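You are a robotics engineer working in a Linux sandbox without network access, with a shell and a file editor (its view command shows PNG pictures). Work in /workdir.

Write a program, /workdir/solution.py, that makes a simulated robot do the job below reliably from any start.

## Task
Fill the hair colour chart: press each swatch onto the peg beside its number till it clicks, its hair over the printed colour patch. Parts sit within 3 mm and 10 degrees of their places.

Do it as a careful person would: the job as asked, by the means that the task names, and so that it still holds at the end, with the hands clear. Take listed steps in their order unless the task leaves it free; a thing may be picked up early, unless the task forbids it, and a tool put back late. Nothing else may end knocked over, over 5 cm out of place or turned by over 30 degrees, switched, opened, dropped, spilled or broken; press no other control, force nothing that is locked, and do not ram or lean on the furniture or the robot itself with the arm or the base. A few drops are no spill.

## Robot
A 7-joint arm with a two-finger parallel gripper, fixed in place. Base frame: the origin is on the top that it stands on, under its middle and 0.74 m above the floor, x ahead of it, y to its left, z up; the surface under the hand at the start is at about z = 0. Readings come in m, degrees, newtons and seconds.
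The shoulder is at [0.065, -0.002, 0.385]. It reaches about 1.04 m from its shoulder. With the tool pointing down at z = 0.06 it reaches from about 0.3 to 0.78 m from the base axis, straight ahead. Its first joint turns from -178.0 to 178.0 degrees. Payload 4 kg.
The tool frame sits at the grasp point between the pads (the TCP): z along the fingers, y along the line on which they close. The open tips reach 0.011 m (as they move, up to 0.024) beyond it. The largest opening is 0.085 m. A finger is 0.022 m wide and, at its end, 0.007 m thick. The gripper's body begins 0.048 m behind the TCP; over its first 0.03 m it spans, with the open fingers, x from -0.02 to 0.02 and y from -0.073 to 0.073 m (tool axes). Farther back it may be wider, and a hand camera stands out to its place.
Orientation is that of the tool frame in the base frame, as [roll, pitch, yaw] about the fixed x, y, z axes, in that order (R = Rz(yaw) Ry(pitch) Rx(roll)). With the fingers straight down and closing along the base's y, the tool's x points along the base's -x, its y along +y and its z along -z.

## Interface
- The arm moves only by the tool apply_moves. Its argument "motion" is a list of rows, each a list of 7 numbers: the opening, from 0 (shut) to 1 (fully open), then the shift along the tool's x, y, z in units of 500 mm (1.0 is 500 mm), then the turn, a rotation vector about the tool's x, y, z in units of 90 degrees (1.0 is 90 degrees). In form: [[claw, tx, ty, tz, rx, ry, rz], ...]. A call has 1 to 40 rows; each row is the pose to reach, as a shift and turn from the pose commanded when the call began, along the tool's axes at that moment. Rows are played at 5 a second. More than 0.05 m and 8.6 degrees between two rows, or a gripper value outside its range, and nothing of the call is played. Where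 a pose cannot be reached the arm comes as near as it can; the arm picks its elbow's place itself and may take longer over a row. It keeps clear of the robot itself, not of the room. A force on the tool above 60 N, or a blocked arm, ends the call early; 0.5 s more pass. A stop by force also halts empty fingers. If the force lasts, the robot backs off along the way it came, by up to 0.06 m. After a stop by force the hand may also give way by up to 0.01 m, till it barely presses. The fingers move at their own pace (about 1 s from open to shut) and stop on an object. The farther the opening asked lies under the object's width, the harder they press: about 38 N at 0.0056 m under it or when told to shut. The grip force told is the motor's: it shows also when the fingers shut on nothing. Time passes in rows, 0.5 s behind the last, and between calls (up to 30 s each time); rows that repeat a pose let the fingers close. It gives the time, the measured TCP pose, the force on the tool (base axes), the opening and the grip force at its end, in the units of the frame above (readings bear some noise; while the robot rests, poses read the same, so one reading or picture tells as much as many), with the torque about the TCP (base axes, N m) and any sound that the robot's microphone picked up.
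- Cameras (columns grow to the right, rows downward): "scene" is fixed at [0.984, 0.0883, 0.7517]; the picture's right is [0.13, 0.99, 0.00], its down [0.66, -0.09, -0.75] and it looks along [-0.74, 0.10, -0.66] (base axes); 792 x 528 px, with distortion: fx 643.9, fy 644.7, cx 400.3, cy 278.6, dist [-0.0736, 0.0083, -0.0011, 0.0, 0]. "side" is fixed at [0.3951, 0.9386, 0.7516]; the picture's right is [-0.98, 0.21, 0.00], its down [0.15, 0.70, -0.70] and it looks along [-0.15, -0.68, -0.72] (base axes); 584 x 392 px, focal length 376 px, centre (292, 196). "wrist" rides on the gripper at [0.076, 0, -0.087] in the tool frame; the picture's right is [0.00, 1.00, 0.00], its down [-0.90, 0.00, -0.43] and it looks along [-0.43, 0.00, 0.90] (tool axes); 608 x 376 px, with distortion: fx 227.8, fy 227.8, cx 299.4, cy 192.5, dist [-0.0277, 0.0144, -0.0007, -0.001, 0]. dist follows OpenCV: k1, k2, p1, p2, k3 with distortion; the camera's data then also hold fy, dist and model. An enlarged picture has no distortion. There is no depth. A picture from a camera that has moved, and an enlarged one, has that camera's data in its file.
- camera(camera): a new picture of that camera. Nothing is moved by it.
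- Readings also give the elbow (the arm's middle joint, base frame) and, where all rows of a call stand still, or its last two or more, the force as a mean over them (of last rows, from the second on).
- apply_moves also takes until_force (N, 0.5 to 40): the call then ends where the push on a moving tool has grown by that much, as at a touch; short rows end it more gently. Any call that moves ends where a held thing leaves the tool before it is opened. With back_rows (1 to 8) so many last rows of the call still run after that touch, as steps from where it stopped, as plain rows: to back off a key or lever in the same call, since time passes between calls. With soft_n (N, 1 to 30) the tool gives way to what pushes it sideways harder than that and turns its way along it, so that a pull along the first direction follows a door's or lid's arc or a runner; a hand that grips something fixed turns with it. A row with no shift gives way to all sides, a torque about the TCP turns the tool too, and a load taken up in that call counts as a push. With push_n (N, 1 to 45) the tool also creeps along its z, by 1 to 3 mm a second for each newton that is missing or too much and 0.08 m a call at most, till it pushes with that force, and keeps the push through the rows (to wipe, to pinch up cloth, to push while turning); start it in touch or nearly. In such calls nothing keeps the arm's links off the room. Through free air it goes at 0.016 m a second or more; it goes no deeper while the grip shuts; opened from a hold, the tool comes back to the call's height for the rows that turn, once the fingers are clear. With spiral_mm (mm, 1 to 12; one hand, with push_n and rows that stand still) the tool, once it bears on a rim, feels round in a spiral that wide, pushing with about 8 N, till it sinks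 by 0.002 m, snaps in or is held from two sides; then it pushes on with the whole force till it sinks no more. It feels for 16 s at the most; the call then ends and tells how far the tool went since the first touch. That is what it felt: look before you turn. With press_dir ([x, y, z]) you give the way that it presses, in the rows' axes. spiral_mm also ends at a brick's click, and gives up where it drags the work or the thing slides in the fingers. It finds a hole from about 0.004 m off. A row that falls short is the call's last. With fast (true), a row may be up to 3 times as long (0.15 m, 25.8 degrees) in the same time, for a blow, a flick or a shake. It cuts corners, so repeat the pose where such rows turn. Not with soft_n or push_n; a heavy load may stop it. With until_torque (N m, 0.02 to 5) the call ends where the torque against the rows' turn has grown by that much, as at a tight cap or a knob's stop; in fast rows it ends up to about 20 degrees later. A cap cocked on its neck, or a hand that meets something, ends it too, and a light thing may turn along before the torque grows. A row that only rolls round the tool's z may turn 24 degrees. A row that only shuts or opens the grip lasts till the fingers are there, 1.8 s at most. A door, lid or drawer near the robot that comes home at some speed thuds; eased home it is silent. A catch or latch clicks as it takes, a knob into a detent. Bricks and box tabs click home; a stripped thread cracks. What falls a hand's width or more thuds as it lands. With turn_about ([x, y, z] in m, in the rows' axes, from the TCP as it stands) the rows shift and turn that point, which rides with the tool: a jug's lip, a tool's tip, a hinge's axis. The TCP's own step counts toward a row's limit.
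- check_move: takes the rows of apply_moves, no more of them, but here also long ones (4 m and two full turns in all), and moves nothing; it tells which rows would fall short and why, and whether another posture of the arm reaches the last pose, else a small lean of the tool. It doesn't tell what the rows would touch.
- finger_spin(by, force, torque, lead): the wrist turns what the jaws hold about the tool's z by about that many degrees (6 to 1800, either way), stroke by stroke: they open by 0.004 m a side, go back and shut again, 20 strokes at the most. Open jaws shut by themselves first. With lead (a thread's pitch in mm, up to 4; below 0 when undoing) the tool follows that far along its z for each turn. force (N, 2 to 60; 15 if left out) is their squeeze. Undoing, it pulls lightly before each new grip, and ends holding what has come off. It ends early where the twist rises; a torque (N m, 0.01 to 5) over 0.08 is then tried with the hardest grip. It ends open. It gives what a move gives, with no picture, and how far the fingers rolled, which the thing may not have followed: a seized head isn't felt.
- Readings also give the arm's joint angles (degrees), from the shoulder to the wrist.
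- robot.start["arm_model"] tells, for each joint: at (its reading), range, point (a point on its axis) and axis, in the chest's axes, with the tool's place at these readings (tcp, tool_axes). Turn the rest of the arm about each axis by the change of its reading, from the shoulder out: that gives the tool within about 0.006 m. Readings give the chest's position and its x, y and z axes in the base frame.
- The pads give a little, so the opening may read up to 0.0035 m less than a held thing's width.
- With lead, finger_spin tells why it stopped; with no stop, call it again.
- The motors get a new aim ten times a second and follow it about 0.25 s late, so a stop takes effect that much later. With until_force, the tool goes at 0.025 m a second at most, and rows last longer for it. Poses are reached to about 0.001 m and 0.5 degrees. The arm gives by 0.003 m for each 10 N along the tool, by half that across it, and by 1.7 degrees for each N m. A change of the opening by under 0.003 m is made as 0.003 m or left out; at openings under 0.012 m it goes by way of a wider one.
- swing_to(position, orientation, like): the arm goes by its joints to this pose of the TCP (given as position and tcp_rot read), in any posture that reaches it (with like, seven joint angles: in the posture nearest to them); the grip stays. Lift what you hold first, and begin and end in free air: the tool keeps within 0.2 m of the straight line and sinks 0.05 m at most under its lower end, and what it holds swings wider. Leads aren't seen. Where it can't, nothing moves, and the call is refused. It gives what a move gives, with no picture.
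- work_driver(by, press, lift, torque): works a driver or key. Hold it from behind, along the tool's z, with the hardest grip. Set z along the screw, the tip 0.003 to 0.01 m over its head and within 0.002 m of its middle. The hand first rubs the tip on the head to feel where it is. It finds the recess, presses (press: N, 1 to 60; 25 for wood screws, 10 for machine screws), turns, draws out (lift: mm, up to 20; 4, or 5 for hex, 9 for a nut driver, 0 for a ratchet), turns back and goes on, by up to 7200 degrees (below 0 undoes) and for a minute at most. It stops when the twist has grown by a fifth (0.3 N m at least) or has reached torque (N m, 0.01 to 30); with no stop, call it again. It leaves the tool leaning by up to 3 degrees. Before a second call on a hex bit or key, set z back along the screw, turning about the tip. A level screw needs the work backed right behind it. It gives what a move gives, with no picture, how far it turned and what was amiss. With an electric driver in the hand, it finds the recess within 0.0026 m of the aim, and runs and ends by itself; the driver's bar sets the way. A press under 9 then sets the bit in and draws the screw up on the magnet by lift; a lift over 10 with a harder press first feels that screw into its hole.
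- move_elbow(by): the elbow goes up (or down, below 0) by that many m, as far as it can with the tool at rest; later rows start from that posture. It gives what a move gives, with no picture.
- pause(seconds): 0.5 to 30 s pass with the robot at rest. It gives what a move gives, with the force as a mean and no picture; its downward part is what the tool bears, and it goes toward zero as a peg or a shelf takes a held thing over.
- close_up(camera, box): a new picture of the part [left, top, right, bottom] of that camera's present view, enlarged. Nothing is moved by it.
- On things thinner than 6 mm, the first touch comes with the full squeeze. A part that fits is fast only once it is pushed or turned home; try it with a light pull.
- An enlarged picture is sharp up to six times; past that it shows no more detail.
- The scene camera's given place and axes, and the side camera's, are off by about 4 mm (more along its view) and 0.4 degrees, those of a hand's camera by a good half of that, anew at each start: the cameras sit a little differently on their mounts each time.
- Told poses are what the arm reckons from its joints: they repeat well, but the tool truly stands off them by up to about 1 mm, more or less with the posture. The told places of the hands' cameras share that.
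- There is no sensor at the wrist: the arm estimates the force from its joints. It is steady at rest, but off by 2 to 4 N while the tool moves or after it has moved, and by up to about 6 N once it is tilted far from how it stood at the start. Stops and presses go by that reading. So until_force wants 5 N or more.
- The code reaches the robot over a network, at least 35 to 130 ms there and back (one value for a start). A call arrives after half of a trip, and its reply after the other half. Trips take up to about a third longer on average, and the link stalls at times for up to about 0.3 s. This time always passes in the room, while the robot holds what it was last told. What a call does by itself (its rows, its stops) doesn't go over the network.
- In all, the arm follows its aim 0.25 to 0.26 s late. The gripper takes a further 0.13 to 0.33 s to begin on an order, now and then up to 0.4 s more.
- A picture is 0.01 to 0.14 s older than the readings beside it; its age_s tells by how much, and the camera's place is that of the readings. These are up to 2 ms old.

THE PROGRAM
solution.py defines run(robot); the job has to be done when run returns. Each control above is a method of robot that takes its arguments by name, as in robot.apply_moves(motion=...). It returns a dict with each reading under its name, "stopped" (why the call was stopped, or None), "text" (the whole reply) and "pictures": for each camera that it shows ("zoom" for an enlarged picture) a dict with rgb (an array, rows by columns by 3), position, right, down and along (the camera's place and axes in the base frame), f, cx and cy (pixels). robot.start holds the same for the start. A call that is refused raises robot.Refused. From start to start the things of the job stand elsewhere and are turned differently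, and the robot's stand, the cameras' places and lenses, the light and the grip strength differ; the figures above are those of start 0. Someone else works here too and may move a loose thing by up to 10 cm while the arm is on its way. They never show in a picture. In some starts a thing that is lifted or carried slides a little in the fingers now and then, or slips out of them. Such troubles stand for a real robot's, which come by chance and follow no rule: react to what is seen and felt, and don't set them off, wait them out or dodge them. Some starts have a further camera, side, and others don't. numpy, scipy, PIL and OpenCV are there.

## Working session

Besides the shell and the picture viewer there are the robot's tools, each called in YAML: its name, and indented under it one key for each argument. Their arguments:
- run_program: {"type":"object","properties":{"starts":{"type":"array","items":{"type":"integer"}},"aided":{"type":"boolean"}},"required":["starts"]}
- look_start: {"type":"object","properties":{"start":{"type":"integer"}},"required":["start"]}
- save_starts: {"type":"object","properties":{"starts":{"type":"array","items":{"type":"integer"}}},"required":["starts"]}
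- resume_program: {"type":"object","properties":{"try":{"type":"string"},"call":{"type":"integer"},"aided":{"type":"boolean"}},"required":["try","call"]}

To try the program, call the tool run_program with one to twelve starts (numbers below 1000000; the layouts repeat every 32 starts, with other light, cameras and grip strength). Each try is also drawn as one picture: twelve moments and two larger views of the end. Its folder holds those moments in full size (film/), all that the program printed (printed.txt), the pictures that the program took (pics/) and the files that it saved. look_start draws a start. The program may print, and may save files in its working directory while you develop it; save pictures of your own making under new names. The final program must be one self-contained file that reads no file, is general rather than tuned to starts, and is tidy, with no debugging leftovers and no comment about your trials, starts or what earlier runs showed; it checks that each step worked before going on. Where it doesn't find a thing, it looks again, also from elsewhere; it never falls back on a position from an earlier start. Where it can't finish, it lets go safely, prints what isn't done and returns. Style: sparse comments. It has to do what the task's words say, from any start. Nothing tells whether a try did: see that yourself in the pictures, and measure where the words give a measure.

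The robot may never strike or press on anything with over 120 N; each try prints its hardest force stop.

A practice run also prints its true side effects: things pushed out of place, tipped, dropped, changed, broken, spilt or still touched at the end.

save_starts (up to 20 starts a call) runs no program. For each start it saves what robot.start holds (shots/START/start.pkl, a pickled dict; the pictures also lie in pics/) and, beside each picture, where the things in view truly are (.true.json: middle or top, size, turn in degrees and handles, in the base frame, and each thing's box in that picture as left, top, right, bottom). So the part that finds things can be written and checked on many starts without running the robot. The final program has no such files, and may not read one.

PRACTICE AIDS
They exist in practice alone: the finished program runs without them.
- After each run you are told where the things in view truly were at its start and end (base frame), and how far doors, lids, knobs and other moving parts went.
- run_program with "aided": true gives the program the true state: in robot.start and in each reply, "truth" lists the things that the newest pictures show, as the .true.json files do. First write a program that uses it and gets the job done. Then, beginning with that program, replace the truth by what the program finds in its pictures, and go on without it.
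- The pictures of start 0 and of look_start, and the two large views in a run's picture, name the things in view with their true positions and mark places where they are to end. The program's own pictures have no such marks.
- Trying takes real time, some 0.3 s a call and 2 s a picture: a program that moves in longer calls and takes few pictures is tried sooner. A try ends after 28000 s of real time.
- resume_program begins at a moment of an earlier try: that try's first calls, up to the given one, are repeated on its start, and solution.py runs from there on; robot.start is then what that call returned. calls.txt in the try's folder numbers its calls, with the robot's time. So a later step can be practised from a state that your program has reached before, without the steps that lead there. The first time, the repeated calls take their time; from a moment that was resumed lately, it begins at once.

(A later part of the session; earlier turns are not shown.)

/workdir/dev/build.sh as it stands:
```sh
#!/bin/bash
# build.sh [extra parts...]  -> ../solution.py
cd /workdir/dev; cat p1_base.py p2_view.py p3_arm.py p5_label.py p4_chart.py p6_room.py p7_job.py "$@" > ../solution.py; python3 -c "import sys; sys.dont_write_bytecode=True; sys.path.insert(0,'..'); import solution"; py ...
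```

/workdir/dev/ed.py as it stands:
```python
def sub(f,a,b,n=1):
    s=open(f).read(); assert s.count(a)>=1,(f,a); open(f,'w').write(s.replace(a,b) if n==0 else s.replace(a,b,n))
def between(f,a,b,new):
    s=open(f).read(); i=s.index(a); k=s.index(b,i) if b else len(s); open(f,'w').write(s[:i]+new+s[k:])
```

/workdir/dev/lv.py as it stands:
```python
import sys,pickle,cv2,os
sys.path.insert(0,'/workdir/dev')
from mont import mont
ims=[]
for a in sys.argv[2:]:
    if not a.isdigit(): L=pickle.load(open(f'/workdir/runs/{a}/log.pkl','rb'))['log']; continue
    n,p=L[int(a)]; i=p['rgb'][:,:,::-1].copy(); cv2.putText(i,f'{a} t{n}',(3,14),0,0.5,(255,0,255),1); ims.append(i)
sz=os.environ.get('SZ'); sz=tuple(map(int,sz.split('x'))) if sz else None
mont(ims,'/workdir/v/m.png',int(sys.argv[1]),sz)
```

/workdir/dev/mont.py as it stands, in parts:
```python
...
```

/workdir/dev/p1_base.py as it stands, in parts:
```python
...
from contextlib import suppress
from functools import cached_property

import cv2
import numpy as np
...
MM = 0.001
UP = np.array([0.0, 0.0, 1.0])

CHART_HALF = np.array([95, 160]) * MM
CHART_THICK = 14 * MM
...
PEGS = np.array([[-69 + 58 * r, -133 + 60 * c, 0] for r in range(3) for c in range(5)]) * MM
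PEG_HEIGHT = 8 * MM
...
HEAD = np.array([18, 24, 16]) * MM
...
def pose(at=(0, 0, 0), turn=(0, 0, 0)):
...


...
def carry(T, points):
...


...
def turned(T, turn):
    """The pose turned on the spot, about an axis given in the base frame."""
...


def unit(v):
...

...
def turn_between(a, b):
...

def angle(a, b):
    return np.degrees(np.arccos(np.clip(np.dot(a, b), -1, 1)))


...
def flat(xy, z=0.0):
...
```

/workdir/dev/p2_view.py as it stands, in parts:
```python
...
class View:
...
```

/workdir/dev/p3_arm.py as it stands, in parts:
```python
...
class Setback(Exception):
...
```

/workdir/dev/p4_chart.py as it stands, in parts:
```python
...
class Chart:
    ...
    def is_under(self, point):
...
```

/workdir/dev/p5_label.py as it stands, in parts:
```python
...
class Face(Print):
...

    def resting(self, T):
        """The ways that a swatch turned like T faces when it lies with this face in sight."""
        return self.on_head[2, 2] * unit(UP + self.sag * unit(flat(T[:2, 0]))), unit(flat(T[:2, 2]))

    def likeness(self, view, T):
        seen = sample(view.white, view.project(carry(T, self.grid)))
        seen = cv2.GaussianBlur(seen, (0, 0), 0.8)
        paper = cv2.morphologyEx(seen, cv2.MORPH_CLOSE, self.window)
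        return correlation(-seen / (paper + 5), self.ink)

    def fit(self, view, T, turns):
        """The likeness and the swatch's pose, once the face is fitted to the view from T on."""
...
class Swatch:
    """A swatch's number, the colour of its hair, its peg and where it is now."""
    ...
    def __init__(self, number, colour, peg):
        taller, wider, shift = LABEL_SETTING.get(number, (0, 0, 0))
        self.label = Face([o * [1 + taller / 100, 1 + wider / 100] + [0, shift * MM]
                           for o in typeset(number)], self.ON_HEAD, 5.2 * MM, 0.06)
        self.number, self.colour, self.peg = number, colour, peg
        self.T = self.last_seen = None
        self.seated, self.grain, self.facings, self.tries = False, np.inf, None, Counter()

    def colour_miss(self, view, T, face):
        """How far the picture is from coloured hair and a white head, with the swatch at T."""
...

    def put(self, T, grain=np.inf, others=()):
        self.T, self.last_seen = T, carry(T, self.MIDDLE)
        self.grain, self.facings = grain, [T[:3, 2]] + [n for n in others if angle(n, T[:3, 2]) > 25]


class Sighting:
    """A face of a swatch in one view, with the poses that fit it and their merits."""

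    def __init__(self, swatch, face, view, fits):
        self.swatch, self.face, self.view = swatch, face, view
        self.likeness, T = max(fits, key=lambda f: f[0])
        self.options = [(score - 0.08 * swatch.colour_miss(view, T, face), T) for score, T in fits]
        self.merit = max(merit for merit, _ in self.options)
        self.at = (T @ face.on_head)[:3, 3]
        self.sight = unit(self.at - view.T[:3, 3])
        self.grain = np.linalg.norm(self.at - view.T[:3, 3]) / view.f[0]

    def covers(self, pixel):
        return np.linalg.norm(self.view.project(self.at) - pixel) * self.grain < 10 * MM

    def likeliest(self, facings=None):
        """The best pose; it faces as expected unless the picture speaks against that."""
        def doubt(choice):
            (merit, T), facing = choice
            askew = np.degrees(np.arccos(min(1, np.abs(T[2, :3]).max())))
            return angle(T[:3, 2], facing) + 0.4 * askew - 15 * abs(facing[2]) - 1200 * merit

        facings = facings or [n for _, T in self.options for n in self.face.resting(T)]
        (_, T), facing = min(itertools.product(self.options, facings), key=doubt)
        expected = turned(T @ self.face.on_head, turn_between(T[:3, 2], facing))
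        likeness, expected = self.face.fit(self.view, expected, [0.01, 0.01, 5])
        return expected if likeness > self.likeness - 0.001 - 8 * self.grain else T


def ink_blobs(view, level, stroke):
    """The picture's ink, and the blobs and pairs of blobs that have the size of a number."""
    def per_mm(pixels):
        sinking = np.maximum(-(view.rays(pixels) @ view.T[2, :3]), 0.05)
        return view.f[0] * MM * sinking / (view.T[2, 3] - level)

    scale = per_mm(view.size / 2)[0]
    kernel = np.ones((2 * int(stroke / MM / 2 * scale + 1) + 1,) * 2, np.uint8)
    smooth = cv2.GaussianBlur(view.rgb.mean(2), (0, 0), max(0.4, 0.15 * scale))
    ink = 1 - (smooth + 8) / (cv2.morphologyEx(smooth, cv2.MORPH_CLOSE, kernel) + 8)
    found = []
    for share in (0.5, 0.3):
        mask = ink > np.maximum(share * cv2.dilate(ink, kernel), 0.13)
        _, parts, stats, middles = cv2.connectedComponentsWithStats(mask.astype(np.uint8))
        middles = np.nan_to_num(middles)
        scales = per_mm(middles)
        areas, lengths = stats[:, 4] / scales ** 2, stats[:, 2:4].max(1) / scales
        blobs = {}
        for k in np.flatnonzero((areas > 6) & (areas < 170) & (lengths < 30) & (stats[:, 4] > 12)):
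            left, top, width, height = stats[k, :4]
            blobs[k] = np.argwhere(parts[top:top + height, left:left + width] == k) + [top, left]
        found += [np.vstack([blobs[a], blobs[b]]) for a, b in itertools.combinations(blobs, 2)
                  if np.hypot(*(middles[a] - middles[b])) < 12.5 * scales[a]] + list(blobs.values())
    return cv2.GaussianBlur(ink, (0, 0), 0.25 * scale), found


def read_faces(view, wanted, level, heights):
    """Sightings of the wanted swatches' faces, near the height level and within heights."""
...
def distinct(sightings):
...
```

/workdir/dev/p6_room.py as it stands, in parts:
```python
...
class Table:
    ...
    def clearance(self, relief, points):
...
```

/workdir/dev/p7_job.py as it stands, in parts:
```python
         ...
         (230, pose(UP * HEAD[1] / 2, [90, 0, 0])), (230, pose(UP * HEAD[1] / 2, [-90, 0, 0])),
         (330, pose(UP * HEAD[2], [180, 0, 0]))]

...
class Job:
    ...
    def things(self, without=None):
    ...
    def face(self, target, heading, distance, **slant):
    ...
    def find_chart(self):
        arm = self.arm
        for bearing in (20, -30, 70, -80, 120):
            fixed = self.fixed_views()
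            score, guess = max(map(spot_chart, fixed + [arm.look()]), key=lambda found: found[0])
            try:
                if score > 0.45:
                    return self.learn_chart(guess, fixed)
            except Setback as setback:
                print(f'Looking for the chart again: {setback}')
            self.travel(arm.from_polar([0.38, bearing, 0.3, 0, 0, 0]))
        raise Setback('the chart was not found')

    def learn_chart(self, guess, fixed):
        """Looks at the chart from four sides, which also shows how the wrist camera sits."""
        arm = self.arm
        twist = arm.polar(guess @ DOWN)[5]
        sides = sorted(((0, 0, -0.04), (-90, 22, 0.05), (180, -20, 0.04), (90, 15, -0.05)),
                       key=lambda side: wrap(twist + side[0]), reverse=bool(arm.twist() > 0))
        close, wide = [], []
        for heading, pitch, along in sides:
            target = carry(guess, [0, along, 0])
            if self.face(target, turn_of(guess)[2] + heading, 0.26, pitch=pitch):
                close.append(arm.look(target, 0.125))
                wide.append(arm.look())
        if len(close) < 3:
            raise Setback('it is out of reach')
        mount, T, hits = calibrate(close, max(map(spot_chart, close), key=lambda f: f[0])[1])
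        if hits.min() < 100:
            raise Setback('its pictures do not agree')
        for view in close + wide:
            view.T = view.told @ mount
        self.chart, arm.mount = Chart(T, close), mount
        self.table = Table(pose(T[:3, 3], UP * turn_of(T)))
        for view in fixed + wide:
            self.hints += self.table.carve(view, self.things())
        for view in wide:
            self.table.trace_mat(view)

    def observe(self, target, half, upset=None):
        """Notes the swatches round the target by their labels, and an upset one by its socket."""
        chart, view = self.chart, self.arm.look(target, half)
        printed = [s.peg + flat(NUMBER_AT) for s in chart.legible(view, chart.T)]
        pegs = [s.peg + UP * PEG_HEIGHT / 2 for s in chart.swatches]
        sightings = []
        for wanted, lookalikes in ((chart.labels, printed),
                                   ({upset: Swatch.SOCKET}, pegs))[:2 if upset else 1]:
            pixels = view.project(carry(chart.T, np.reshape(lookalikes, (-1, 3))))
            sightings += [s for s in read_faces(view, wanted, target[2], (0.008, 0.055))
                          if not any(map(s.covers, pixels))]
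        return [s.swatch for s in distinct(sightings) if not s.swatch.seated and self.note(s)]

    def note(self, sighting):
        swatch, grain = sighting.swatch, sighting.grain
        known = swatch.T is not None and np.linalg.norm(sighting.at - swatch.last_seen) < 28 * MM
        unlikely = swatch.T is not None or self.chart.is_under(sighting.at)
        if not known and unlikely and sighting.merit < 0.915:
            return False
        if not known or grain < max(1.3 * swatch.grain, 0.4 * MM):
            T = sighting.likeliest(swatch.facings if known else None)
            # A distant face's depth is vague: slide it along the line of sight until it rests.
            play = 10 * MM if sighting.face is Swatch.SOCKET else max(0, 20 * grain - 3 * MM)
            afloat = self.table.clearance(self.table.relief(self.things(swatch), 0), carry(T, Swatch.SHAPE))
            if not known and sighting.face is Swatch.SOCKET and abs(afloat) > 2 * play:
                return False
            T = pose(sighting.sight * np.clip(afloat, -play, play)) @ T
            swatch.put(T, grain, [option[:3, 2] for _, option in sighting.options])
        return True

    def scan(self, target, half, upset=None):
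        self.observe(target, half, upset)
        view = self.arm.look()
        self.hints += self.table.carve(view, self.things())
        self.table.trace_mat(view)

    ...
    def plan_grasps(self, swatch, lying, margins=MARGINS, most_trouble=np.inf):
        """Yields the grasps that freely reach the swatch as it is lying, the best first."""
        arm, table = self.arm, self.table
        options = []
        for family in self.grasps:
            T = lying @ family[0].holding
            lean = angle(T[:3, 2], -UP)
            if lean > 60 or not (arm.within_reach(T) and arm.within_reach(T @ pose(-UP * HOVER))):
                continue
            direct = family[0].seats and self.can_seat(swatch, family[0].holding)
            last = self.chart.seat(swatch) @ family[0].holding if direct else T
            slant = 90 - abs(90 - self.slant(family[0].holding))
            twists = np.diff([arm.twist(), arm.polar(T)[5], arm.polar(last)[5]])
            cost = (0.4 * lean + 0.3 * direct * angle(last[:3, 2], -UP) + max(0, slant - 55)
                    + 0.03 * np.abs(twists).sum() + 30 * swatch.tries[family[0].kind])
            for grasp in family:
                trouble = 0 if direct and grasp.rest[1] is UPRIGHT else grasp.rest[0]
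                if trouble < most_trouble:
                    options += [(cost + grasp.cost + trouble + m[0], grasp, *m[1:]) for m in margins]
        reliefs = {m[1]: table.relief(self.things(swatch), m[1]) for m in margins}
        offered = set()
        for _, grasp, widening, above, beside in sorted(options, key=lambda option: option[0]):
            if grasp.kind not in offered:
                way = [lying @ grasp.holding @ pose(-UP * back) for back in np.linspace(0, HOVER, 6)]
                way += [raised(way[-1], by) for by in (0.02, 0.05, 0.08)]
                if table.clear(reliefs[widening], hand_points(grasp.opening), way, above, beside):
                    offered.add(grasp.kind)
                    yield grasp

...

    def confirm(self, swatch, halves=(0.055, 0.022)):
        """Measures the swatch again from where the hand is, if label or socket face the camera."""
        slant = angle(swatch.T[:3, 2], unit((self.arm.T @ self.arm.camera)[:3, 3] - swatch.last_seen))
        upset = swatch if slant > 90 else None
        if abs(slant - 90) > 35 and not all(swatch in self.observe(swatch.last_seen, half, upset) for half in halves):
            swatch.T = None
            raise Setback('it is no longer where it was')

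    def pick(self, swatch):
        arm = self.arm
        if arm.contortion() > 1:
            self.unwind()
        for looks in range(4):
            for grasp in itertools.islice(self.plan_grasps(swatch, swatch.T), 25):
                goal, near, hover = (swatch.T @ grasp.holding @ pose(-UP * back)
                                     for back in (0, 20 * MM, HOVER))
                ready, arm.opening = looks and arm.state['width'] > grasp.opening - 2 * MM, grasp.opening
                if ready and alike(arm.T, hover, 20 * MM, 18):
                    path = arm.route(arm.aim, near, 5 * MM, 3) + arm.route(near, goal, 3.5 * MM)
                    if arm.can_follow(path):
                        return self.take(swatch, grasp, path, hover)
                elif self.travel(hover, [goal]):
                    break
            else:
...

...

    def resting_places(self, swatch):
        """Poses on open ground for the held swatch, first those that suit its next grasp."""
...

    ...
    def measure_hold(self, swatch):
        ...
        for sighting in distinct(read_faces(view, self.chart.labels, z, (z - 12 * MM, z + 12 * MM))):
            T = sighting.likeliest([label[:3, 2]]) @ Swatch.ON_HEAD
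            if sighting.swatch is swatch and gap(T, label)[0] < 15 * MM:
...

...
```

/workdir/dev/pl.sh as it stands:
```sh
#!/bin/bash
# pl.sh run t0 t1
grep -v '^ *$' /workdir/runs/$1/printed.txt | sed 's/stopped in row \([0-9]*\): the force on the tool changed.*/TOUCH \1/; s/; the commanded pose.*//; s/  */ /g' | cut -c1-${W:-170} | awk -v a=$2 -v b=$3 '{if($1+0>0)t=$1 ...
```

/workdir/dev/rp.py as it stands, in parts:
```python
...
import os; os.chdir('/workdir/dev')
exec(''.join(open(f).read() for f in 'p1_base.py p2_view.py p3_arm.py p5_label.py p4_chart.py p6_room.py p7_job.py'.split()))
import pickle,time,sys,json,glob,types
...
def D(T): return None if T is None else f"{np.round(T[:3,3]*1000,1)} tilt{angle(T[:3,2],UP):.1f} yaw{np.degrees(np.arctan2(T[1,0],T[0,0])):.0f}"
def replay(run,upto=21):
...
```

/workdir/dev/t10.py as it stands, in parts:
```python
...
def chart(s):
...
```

```bash
cd /workdir; W=140 dev/pl.sh 015_start1 67 150 | grep -v 'grip\|insert\|recover\|fit_sw' | head -50; echo; W=140 dev/pl.sh 015_start14 254 270 | head -20; echo;  W=200 dev/pl.sh 015_start20 335 375 | head -30
```

```text
 68.2 search 4
#23  69.6 observe 4 -> h0.07 4 [306.1 235.9 41.7] tilt162.3 yaw-44.2; 57 [280.1 109.7 9.4] tilt3.4 yaw-1.9
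#24  69.6 pick 4
#25  74.0 observe 4 -> h0.055 4 [307.3 235.2 42. ] tilt162.3 yaw-43.1
#26  74.0 observe 4 -> h0.022 4 [314.6 228.6 52.5] tilt115.1 yaw-46.8
 79.3 take 4 ('faces', 315, 0, 180) cost 0 hold [-13.4 -13.4 8. ] joints [ 54. 74. -5. 61. 15. 98. -24.]
Swatch 4: the jaws missed it
 87.0 search 4
#27  89.4 observe 4 -> h0.07 4 [325.3 204.9 41.7] tilt162.3 yaw-23.3; 57 [279.8 109.4 9.5] tilt3.4 yaw-1.9
#28  89.4 pick 4
#29  95.6 observe 4 -> h0.055 4 [326.5 204.5 42. ] tilt162.3 yaw-23.0
#30  95.6 observe 4 -> h0.022 4 [326.5 204.5 41.9] tilt162.3 yaw-22.9
 95.6 take 4 ('head', 195, 0, 0) cost 11 hold [ -5.6 0. -12.9] joints [ 34. 37. -2. 126. -4. 18. -56.]
 103.5 set_down 4
 109.4 feel -> [515.3 96.6 31.5] F[-1.1, -1.4, 0.4] TOUCH 10
 111.6 set_down 4 -> [520.7 95.2 16.8] tilt180.0 yaw0.2
 111.6 pick 4
#31  115.9 observe 4 -> h0.055 4 [526.9 97.8 19.2] tilt163.6 yaw0.3
#32  115.9 observe 4 -> h0.022 4 [527. 97.7 19.3] tilt163.6 yaw0.2
#33  120.7 observe 4 -> h0.055 4 [526.4 97.2 19.2] tilt163.6 yaw0.3
#34  120.7 observe 4 -> h0.022 4 [526.5 97.2 19.1] tilt163.6 yaw0.1
 120.7 take 4 ('head', 210, 0, 0) cost 0 hold [-9.3 0. -8.2] joints [ 16. 44. 3. 119. 11. 4. -25.]
 128.0 set_down 4
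 132.7 feel -> [510.9 95. 26.5] F[-1.3, -1.4, 0.9] TOUCH 10
 135.0 set_down 4 -> [520.7 95.2 16.8] tilt180.0 yaw0.2
 135.0 pick 4
#35  139.6 observe 4 -> h0.055 4 [526.6 96. 19.5] tilt163.3 yaw0.3
#36  139.6 observe 4 -> h0.022 4 [526.6 96. 19.6] tilt163.3 yaw0.7
#37  144.5 observe 4 -> h0.055 4 [527.7 95.3 19.6] tilt163.3 yaw0.6
#38  144.5 observe 4 -> h0.022 4 [527.8 95.3 19.6] tilt163.3 yaw0.4
 144.5 take 4 ('head', 180, 0, 0) cost 0 hold [ 0. 0. -10.7] joints [ 17. 59. 16. 77. -20. 63. 6.]

 254.3 grip -> 0.0389 F[-0.8, -0.3, 1.3]
 254.3 recover 
 255.7 grip -> 0.0 F[-0.7, -0.2, 1.4]
 255.7 fit_swatch 7
 255.7 search 7
#60  257.4 observe 7 -> h0.07 7 [341.5 396. 40.5] tilt162.3 yaw-70.1
#61  257.4 pick 7
#62  262.8 observe 7 -> h0.055 
Swatch 7: it is no longer where it was
 262.8 recover 
 262.8 fit_swatch 7
 262.8 search 7
#63  265.2 observe 7 -> h0.07 7 [341.5 396.5 40.5] tilt162.3 yaw-70.6
#64  265.2 pick 7
#65  268.8 observe 7 -> h0.055 
Swatch 7: it is no longer where it was
 268.8 recover 
 268.8 fit_swatch 7
 268.8 search 7

 340.0 feel -> [505.8 -88.9 25.5] F[-1.1, 0.4, 0.2] TOUCH 10
 341.2 grip -> 0.0333 F[-0.8, 0.3, -0.5]
 342.4 set_down 45 -> [501.7 -93.2 8.5] tilt90.0 yaw45.0
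 342.4 pick 45
#69  349.7 observe -> h0.055 45 [500.1 -95.6 8.3] tilt90.0 yaw135.0
#70  349.7 observe -> h0.022 45 [ 494.8 -100.7 -4.6] tilt35.2 yaw45.5
#71  352.8 observe -> h0.055 45 [500. -95.9 8.5] tilt90.1 yaw-137.1
#72  352.8 observe -> h0.022 45 [500.1 -95.8 8.4] tilt90.1 yaw-159.4
#73  355.6 observe -> h0.055 45 [499.7 -95.8 8.2] tilt90.1 yaw-161.5
#74  355.6 observe -> h0.022 45 [ 494.9 -100.2 -4.6] tilt36.6 yaw45.6
#75  358.7 observe -> h0.055 45 [499.8 -96. 8.5] tilt90.0 yaw115.4
#76  358.7 observe -> h0.022 45 [499.9 -95.9 8.2] tilt90.0 yaw118.4
#77  360.8 observe -> h0.05 
#78 #79  363.9 observe -> h0.05 45 [499.7 -96.3 8.3] tilt90.0 yaw113.7
#80 #81  367.4 observe -> h0.05 
#82 #83  370.9 observe -> h0.05 
#84 #85  374.1 observe -> h0.05 45 [499.6 -95.4 8.4] tilt90.0 yaw-14.2
#86 Swatch 45: the hand has no room round it
 374.1 recover 
 374.1 fit_swatch 45
 374.1 pick 45
```

```bash
cd /workdir; SZ=500x310 python3 dev/lv.py 3 015_start1 26 015_start14 60 62 015_start20 70 72 78
```

```text
(no output)
```

View /workdir/v/m.png

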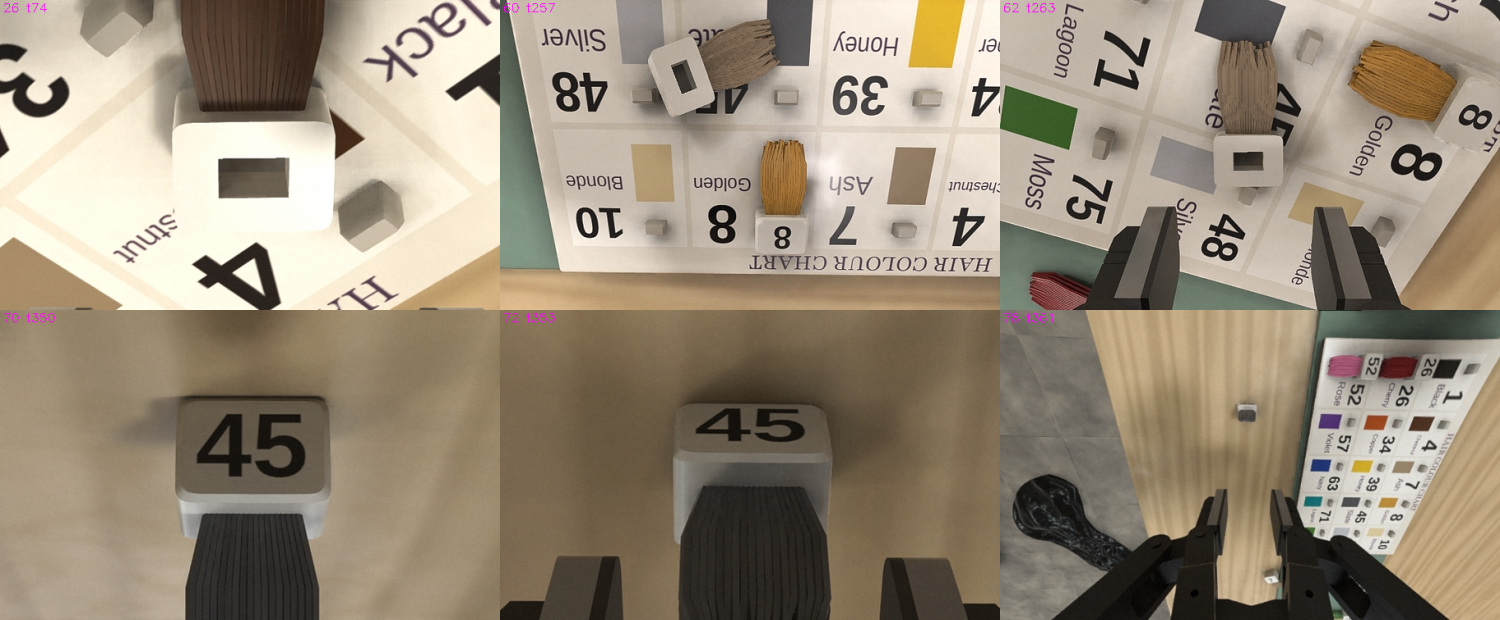

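```bash
cd /workdir/dev; cat > t21.py <<'E'
from rp import *
def show(run,n,ks):
    j=replay(run,9); s=j.sw[n]
    for k in ks:
        v=View(j.L['log'][k][1])
        for wanted in j.chart.labels,{s:Swatch.SOCKET}:
          for g in read_faces(v,wanted,0.02 if s.T is None else s.last_seen[2],(0.008,0.055)):
            if g.swatch is s:
                print(run,k,'socket' if g.face is Swatch.SOCKET else 'label','like',round(g.likeness,3),'grain',round(g.grain*1000,2))
                for m,T in g.options: print('    ',round(m,3),round(s.colour_miss(v,T,g.face),2),round(g.face.likeness(v,T@g.face.on_head),3),D(T))
                T=g.likeliest(s.facings); print('  ->',D(T),round(g.face.likeness(v,T@g.face.on_head),3),round(s.colour_miss(v,T,g.face),2))
                if s.T is None: s.put(T,g.grain,[o[:3,2] for _,o in g.options])
for a in sys.argv[1:]:
    run,n,*ks=a.split(','); show(run,n,list(map(int,ks)))
E
python3 t21.py 015_start1,4,25,26 015_start20,45,69,70; W=140 ./pl.sh 015_start19 152 225 | grep -v 'grip\|insert\|recover\|fit_sw' | head -40
```

```text
015_start1 25 socket like 0.95 grain 0.28
     0.902 0.5 0.942 [288.  175.6  37.6] tilt137.3 yaw-0
     0.906 0.49 0.945 [287.7 175.5  37.3] tilt133.0 yaw-1
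     0.912 0.47 0.95 [286.4 175.7  35.9] tilt129.9 yaw-180
     0.91 0.45 0.946 [287.7 175.6  37.3] tilt134.7 yaw179
  -> [283.4 176.3  32.7] tilt162.3 yaw-180 0.956 0.57
015_start1 25 socket like 0.988 grain 0.28
     0.971 0.21 0.988 [308.7 234.   44. ] tilt115.2 yaw-46
     0.967 0.26 0.988 [308.7 234.   44. ] tilt159.3 yaw-44
     0.929 0.74 0.988 [308.7 234.   44.1] tilt159.2 yaw136
     0.937 0.63 0.988 [308.8 233.9  44.1] tilt115.1 yaw133
  -> [310.2 232.7  46.2] tilt162.3 yaw-37 0.988 0.27
015_start1 25 socket like 0.938 grain 0.29
     0.902 0.45 0.938 [289.4 228.3  40.1] tilt123.3 yaw-3
     0.905 0.33 0.932 [289.6 228.2  40.1] tilt138.1 yaw-13
     0.897 0.45 0.933 [289.2 228.4  39.9] tilt134.0 yaw168
     0.899 0.47 0.936 [289.4 228.3  40. ] tilt128.3 yaw171
  -> [289.6 228.2  40.1] tilt138.1 yaw-13 0.932 0.33
015_start1 25 socket like 0.848 grain 0.28
     0.782 0.82 0.848 [344.3 271.2  50. ] tilt108.7 yaw123
     0.774 0.84 0.841 [344.3 271.3  50. ] tilt109.6 yaw-55
  -> [344.3 271.2  50. ] tilt108.7 yaw123 0.848 0.82
015_start1 25 socket like 0.938 grain 0.23
     0.898 0.5 0.938 [302.8 173.2  57. ] tilt131.9 yaw-2
     0.892 0.55 0.936 [300.3 173.4  53.4] tilt126.9 yaw-1
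     0.898 0.49 0.937 [302.7 173.   56.9] tilt121.6 yaw179
     0.897 0.46 0.934 [300.6 173.5  53.8] tilt130.7 yaw179
  -> [300.6 173.5  53.8] tilt130.7 yaw179 0.934 0.46
015_start1 25 socket like 0.893 grain 0.26
     0.822 0.57 0.868 [347.2 264.5  57.8] tilt170.6 yaw-174
     0.827 0.74 0.887 [347.4 263.6  58.2] tilt171.1 yaw7
     0.836 0.72 0.893 [347.9 262.4  59.2] tilt86.8 yaw15
  -> [347.4 263.6  58.2] tilt171.1 yaw7 0.887 0.74
015_start1 26 socket like 0.987 grain 0.12
     0.966 0.26 0.987 [309.5 233.3  45. ] tilt115.0 yaw-46
     0.953 0.41 0.986 [309.4 233.4  45. ] tilt159.8 yaw-44
     0.938 0.6 0.986 [309.4 233.4  44.9] tilt159.6 yaw136
     0.953 0.43 0.987 [309.5 233.3  45.1] tilt115.0 yaw134
  -> [309.5 233.3  45. ] tilt115.0 yaw-46 0.987 0.26
015_start1 26 socket like 0.932 grain 0.12
     0.886 0.58 0.932 [295.5 224.2  47. ] tilt116.7 yaw1
     0.897 0.33 0.923 [296.  223.7  47.6] tilt141.4 yaw-19
     0.88 0.52 0.922 [296.1 223.7  47.8] tilt141.7 yaw161
     0.894 0.44 0.929 [296.4 223.6  48. ] tilt114.8 yaw-178
  -> [296.4 223.6  48. ] tilt114.8 yaw-178 0.929 0.44
015_start20 69 label like 0.986 grain 0.28
     0.969 0.16 0.982 [ 495.  -100.4   -4.5] tilt35.7 yaw46
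     0.97 0.21 0.986 [500.4 -95.3   8. ] tilt89.9 yaw73
  -> [500.4 -95.4   8.1] tilt90.0 yaw135 0.986 0.21
015_start20 70 label like 0.991 grain 0.13
     0.972 0.18 0.986 [ 494.8 -100.7   -4.6] tilt35.2 yaw45
     0.962 0.36 0.991 [500.4 -95.5   8. ] tilt90.1 yaw-156
  -> [ 494.8 -100.7   -4.6] tilt35.2 yaw45 0.986 0.18
 153.3 search 1
#33  155.0 observe 1 -> h0.07 57 [314.9 56.4 8.9] tilt3.4 yaw-86.0
#34 #35  159.6 observe 1 -> h0.13 57 8 4
#36 #37  166.0 observe 1 -> h0.07 57 1 45
#38  175.3 observe 1 -> h0.07 57 [314.7 57.1 8.7] tilt3.4 yaw-86.1
#39  178.9 observe 1 -> h0.07 57 [314.6 57.3 9.1] tilt3.4 yaw-86.2
#40  182.9 observe 1 -> h0.07 45 [305.1 -58.7 8.7] tilt2.9 yaw-46.2; 57 [314.8 55.2 8.9] tilt3.4 yaw-86.1
#41  186.6 observe 1 -> h0.07 8 57 1
 186.6 pick 1
 189.1 swing [-27. 44. -55. 85. 38. 71. 64.] [ 12. 32. 14. 87. -8. 62. 101.] [0.5591, 0.0275, 0.2801] 193.8 None
#42  197.4 observe 1 -> h0.055 57 [314.6 56.5 8.9] tilt3.4 yaw-86.0; 1 [290.7 36.3 20.4] tilt87.0 yaw-76.2
#43  197.4 observe 1 -> h0.022 
Swatch 1: it is no longer where it was
 197.4 search 1
#44  199.8 observe 1 -> h0.07 57 45 1
#45  199.8 pick 1
#46  202.4 observe 1 -> h0.055 57 [314.5 56.4 9. ] tilt3.4 yaw-86.0; 1 [289.3 35.8 19.6] tilt80.3 yaw-76.5
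#47  202.4 observe 1 -> h0.022 1 [298.1 36.7 29.4] tilt163.5 yaw-75.8
#48  208.3 observe 1 -> h0.055 8 [370.7 60.9 8.7] tilt3.7 yaw5.2; 57 [314.6 54.1 11.9] tilt3.4 yaw-86.2
Swatch 1: it is no longer where it was
 208.3 search 1
#49  211.8 observe 1 -> h0.07 8 [369.5 60.6 8.8] tilt3.7 yaw5.3; 57 [314.6 55.9 8.9] tilt3.4 yaw-86.0
#50 #51  221.1 observe 1 -> h0.13 45 57 8 71 4
#52 
```

```bash
cd /workdir/dev; python3 - <<'E'
from ed import *
J='p7_job.py'; L='p5_label.py'
between(L,'    def likeliest','def ink_blobs','''    def weigh(self, guesses=None):
        """The poses that fit, each after its doubt, the best first; guesses is an earlier such list."""
        guesses = guesses or [guess for _, T in self.options for guess in self.face.resting(T)]
        ranked = []
        for merit, T in self.options:
            doubt, guess = min(((d + angle(T[:3, 2], G[:3, 2]) + 0.2 * angle(T[:3, 0], G[:3, 0]), G)
                                for d, G in guesses), key=first)
            askew = np.degrees(np.arccos(min(1, np.abs(T[2, :3]).max())))
            ranked.append((doubt + 0.4 * askew - 1200 * merit, T, guess))
        (least, best, guess), *others = sorted(ranked, key=first)
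        # A small face's slope is vague: it stays as guessed unless the picture speaks against that.
        kept = facing(best @ self.face.on_head, (guess @ self.face.on_head)[:3, 2])
        likeness, kept = self.face.fit(self.view, kept, [0.01, 0.01, 5])
        if likeness > self.likeness - 0.001 - 8 * self.grain:
            best = kept
        return [(0, best)] + [(doubt - least, T) for doubt, T, _ in others]


''')
between(L,'    def resting','    def likeness','''    def resting(self, T):
        """Guesses of how a swatch near the pose T lies: with this face on top, or at its side."""
        on_top = self.on_head[2, 2] * unit(UP + self.sag * unit(flat(T[:2, 0])))
        return (0, facing(T, on_top)), (15, facing(T, unit(flat(T[:2, 2]))))

''')
between(L,'    def put(self','class Sighting','''    def put(self, T, grain=np.inf, others=()):
        self.T, self.last_seen = T, carry(T, self.MIDDLE)
        self.grain, self.guesses = grain, [(0, T), *others]


''')
sub(L,'self.facings, self.tries','self.guesses, self.tries')
sub(L,'max(fits, key=lambda f: f[0])','max(fits, key=first)')
sub('p1_base.py','''def angle(a, b):''','''def facing(T, direction):
    return turned(T, turn_between(T[:3, 2], direction))


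def angle(a, b):''')
sub('p1_base.py','''from functools import cached_property
''','''from functools import cached_property
from operator import itemgetter
''')
sub('p1_base.py','''UP = np.array([0.0, 0.0, 1.0])
''','''UP = np.array([0.0, 0.0, 1.0])
first = itemgetter(0)
''')
sub(J,'T = sighting.likeliest(swatch.facings if known else None)','(_, T), *others = sighting.weigh(swatch.guesses if known else None)')
sub(J,'''            T = pose(sighting.sight * np.clip(afloat, -play, play)) @ T
            swatch.put(T, grain, [option[:3, 2] for _, option in sighting.options])''','''            swatch.put(pose(sighting.sight * np.clip(afloat, -play, play)) @ T, grain, others)''')
sub(J,'sighting.likeliest([label[:3, 2]]) @','sighting.weigh([(0, label)])[0][1] @')
sub(J,'key=lambda found: found[0]','key=first'); sub(J,'key=lambda f: f[0]','key=first'); sub(J,'key=lambda option: option[0]','key=first')
sub(J,'''        pegs = [s.peg + UP * PEG_HEIGHT / 2 for s in chart.swatches]
        sightings = []
        for wanted, lookalikes in ((chart.labels, printed),
                                   ({upset: Swatch.SOCKET}, pegs))[:2 if upset else 1]:
''','''        searches, sightings = [(chart.labels, printed)], []
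        if upset:
            pegs = PEGS + UP * PEG_HEIGHT / 2 if upset.T is None else []
            searches.append(({upset: Swatch.SOCKET}, pegs))
        for wanted, lookalikes in searches:
''')
sub(J,'(330, pose(UP * HEAD[2], [180, 0, 0]))','(330, pose(UP * 18 * MM, [0, 17, 0]) @ pose(turn=[180, 0, 0]))')
sub(J,'if lean > 60 or','if lean > 66 or')
sub('t21.py','T=g.likeliest(s.facings)','(_,T),*oth=g.weigh(s.guesses)')
sub('t21.py',"if s.T is None: s.put(T,g.grain,[o[:3,2] for _,o in g.options])","s.put(T,g.grain,oth); print('     others',[round(float(d)) for d,_ in oth])")
sub('t21.py',"for g in read_faces(v,wanted,0.02 if s.T is None else s.last_seen[2],(0.008,0.055)):","for g in distinct(read_faces(v,wanted,0.02 if s.T is None else s.last_seen[2],(0.008,0.055))):")
E
python3 t21.py 015_start19,1,37,41,42,43,46,47,48; cd ..;  SZ=500x310 python3 dev/lv.py 3 015_start19 37 41 42 43 47 48
```

```text
015_start19 37 socket like 0.933 grain 0.58
     0.859 0.7 0.915 [265.3  61.   57.8] tilt100.0 yaw-59
     0.866 0.67 0.92 [266.6  58.3  55.9] tilt99.4 yaw-74
     0.888 0.45 0.924 [266.4  58.7  56.2] tilt99.3 yaw107
     0.87 0.55 0.914 [265.2  61.2  57.9] tilt100.2 yaw119
     0.884 0.6 0.933 [306.8 -16.7  10.3] tilt97.8 yaw24
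     0.881 0.63 0.932 [306.7 -16.7  10.4] tilt138.9 yaw26
     0.881 0.64 0.932 [307.1 -17.4   9.9] tilt139.0 yaw-153
     0.883 0.62 0.932 [307.1 -17.4   9.9] tilt98.0 yaw-157
  -> [306.  -15.5  10.9] tilt90.0 yaw25 0.942 0.59
     others [2, 7, 28, 30, 32, 34, 41]
015_start19 41 socket like 0.936 grain 0.54
     0.847 0.64 0.898 [284.5  33.7  17.9] tilt114.8 yaw29
     0.844 0.7 0.9 [284.4  33.6  17.9] tilt100.8 yaw30
     0.835 0.82 0.901 [283.5  33.4  17.3] tilt100.2 yaw-148
     0.843 0.76 0.904 [283.7  33.5  17.4] tilt115.1 yaw-150
     0.866 0.83 0.932 [269.1  29.6   8.1] tilt171.3 yaw109
     0.878 0.72 0.936 [269.1  29.7   7.9] tilt73.4 yaw103
     0.919 0.21 0.936 [269.   29.7   7.8] tilt73.5 yaw-77
     0.905 0.33 0.931 [269.1  29.6   8.1] tilt171.5 yaw-71
  -> [269.   29.7   7.8] tilt73.5 yaw-77 0.936 0.21
     others [14, 41, 55, 57, 58, 125, 149]
015_start19 42 socket like 0.891 grain 0.27
     0.823 0.77 0.884 [288.3  36.   16.9] tilt146.7 yaw104
     0.818 0.64 0.87 [288.4  36.1  16.6] tilt86.9 yaw104
     0.858 0.14 0.869 [288.4  36.1  16.7] tilt86.8 yaw-76
     0.844 0.59 0.891 [288.3  36.   17. ] tilt146.2 yaw-76
  -> [288.4  36.1  16.7] tilt86.8 yaw-76 0.869 0.14
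     others [70, 83, 129]
015_start19 46 socket like 0.89 grain 0.3
     0.813 0.68 0.868 [284.6  35.2  15.4] tilt152.1 yaw104
     0.841 0.59 0.888 [285.2  35.4  14.8] tilt80.3 yaw103
     0.873 0.2 0.89 [285.3  35.4  14.9] tilt80.3 yaw-76
     0.828 0.52 0.869 [284.7  35.2  15.5] tilt151.7 yaw-76
  -> [285.3  35.4  14.9] tilt80.3 yaw-76 0.89 0.2
     others [75, 132, 184]
015_start19 47 socket like 0.881 grain 0.13
     0.834 0.59 0.881 [291.6  36.1  21.9] tilt164.0 yaw104
     0.816 0.58 0.862 [292.2  36.2  21.8] tilt90.2 yaw103
     0.849 0.2 0.864 [292.3  36.3  21.9] tilt90.0 yaw-77
     0.847 0.42 0.881 [291.6  36.1  21.9] tilt163.7 yaw-76
  -> [291.8  36.1  22.4] tilt80.3 yaw-77 0.904 0.21
     others [75, 110, 161]
```

View /workdir/v/m.png

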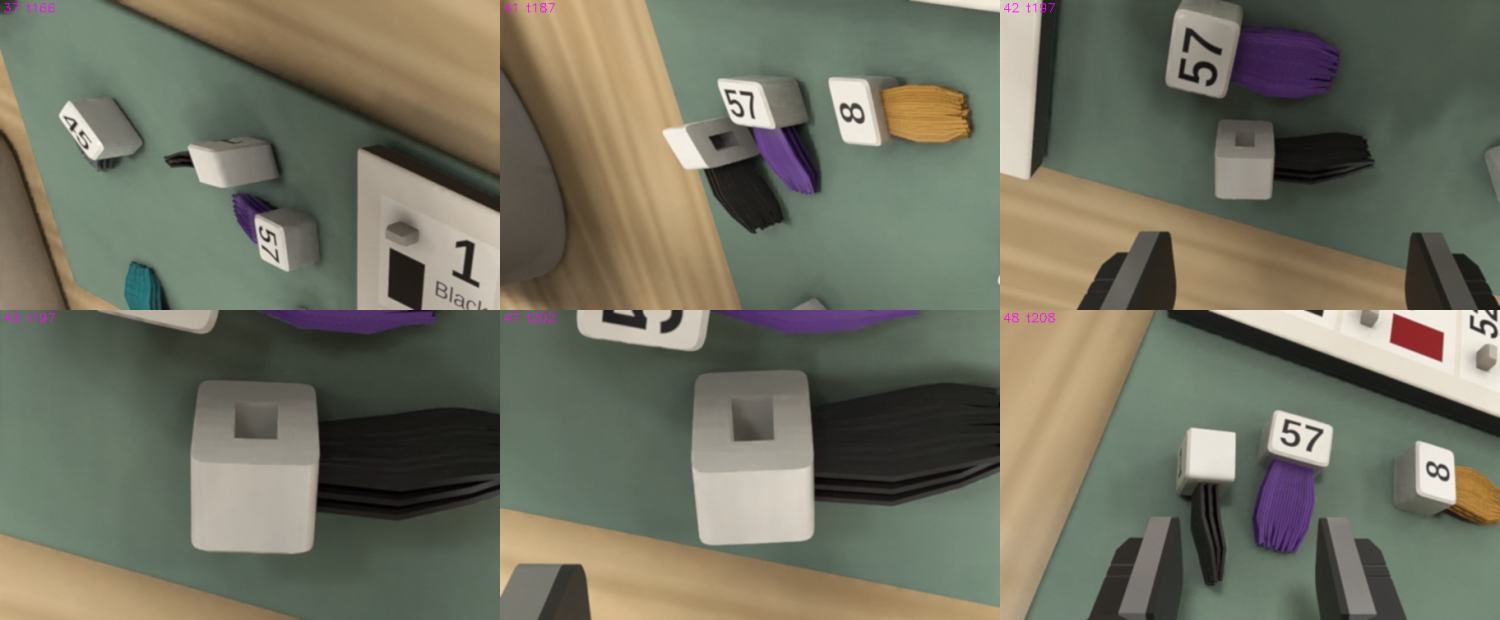

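```bash
cd /workdir/dev; python3 - <<'E'
from ed import *
J='p7_job.py'
between(J,'    def confirm','    def pick','''    def confirm(self, swatch, halves=(0.055, 0.022)):
        """Measures the swatch again from where the hand is."""
        eye = (self.arm.T @ self.arm.camera)[:3, 3]
        slant = angle(swatch.T[:3, 2], unit(eye - swatch.last_seen))
        must_show = slant < 55 or (slant > 125 and swatch.T[2, 2] < -0.5)
        upset = swatch if slant > 90 else None
        if not all(swatch in self.observe(swatch.last_seen, h, upset) for h in halves) and must_show:
            swatch.T = None
            raise Setback('it is no longer where it was')

''')
between(J,'    def note(self','    def scan','''    def note(self, sighting):
        swatch, grain, socket = sighting.swatch, sighting.grain, sighting.face is Swatch.SOCKET
        known = swatch.T is not None and np.linalg.norm(sighting.at - swatch.last_seen) < 28 * MM
        unlikely = socket or swatch.T is not None or self.chart.is_under(sighting.at)
        if not known and unlikely and sighting.merit < 0.915:
            return False
        if not known or grain < max(1.3 * swatch.grain, 0.4 * MM):
            (_, T), *others = sighting.weigh(swatch.guesses if known else None)
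            # A distant face's depth is vague: slide it along the line of sight until it rests.
            play = 10 * MM if socket else max(0, 20 * grain - 3 * MM)
            relief = self.table.relief(self.things(swatch), 0)
            afloat = self.table.clearance(relief, carry(T, Swatch.SHAPE))
            if socket and not known and abs(afloat) > 2 * play:
                return False
            slide = np.clip(afloat / max(-sighting.sight[2], 0.4), -play, play)
            swatch.put(pose(sighting.sight * slide) @ T, grain, others)
        return True

''')
E
cd ..; F='grep -v grip\|insert\|recover\|fit_sw'; W=140 dev/pl.sh 015_start2 149 175 | grep -v 'insert\|recover\|fit_sw' | head -20; echo;  W=140 dev/pl.sh 015_start3 50 72 | grep -v 'insert\|recover\|fit_sw' | head -20; echo;  W=140 dev/pl.sh 015_start14 50 125 | grep -v 'insert\|recover\|fit_sw' | head -40
```

```text
 149.1 pick 45
#38  152.5 observe -> h0.055 45 [ 233.1 -103.8 4.6] tilt18.2 yaw-62.1; 57 [280.7 11.3 8.3] tilt3.4 yaw-2.5
#39  152.5 observe -> h0.022 45 [ 233. -103.8 4.3] tilt18.2 yaw-62.1
 152.5 take 45 ('head', 24, -7, 180) cost 15 hold [ 4.5 2.5 27.9] joints [-67. 46. -18. 136. 3. 16. -7.]
 158.1 grip -> 0.0 F[-0.9, -0.5, 0.6]
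 159.5 grip -> 0.0328 F[-0.9, -0.5, 0.5]
DROP FAILED the jaws missed it
 161.1 search 45
#40  162.7 observe 45 -> h0.07 45 [174.8 -57.9 0. ] tilt0.4 yaw-66.5
#41  162.7 pick 45
#42  170.2 observe -> h0.055 45 [175.1 -59.1 0. ] tilt0.4 yaw-66.7
#43  170.2 observe -> h0.022 45 [175. -59.1 -0.2] tilt0.4 yaw-66.6
 170.2 take 45 ('ends', 45, 0, 0) cost 69 hold [15.5 11.9 23.6] joints [ 28. 65. 30. 119. -17. 46. -142.]

#19  51.8 observe -> h0.115 48 63 7 10 75 34
#20  51.8 pick 57
#21  57.4 observe -> h0.055 39 [274.9 69.4 8.5] tilt3.4 yaw178.2; 57 [278.7 109.7 8.7] tilt3.4 yaw-1.9
#22  57.4 observe -> h0.022 57 [279.1 109.9 9.2] tilt3.4 yaw-1.8
 57.4 take 57 ('head', 8, -7, 180) cost 18 hold [ 3. 2.6 29.3] joints [ 48. 41. 11. 132. 3. 19. -43.]
 63.2 grip -> 0.0 F[-0.2, 1.3, 0.2]
 64.6 grip -> 0.0328 F[-0.2, 1.2, 0.2]
DROP FAILED the jaws missed it
 66.2 search 57
#23  67.5 observe 57 -> h0.07 39 [275.3 69.9 8.6] tilt3.4 yaw178.3; 57 [308.8 117. 8.6] tilt3.4 yaw-4.1
#24  67.5 pick 57
#25  70.5 observe -> h0.055 57 [308.3 117.2 8.7] tilt3.4 yaw-4.1
#26  70.5 observe -> h0.022 57 [308.6 117.1 9.3] tilt3.4 yaw-4.1
 70.5 take 57 ('head', 0, 7, 180) cost 18 hold [ 0. -2.6 29.5] joints [ 5. 40. -12. 138. 2. 4. -21.]

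#21  60.3 observe -> h0.05 1 [449.4 -99.9 6.8] tilt23.1 yaw65.4
#22 #23  63.8 observe -> h0.05 1 [449.3 -98.6 6.1] tilt23.1 yaw65.8
#24 #25  68.3 observe -> h0.05 1 [450.1 -99.5 4.9] tilt23.2 yaw65.4
#26 #27  72.8 observe -> h0.05 1 [ 448.9 -100.4 5.4] tilt23.2 yaw65.2
#28 #29  84.6 observe -> h0.05 
#30 DROP FAILED the hand has no room round it
 84.6 pick 1
#31  90.0 observe -> h0.055 1 [450.1 -99.3 5.5] tilt23.2 yaw64.9
#32  90.0 observe -> h0.022 1 [450.2 -99.3 6.4] tilt23.2 yaw64.9
 90.0 take 1 ('head', 32, -7, 0) cost 32 hold [12.4 2.9 27.9] joints [ 35. 68. 45. 90. -15. 57. -98.]
 96.1 grip -> 0.0248 F[-0.1, -0.8, 0.2]
#33  107.0 track -> True [346.3 307.5 21. ] tilt0.2 yaw-0.5 legible 2
#34 Swatch 1: its label does not show in the hand
 108.4 grip -> 0.0244 F[0.9, -1.6, -0.1]
 108.4 set_down 1
 122.1 feel -> [524.8 78.5 31.1] F[-0.5, -0.4, 1.0] TOUCH 9
 123.3 grip -> 0.0327 F[0.1, -0.1, 0.4]
 124.5 set_down 1 -> [517.9 67.4 0.1] tilt0.0 yaw44.5
 124.5 pick 1
```

```bash
cd /workdir/dev; ./build.sh z_drop.py z_trace.py
```

```text
1621 ../solution.py
```

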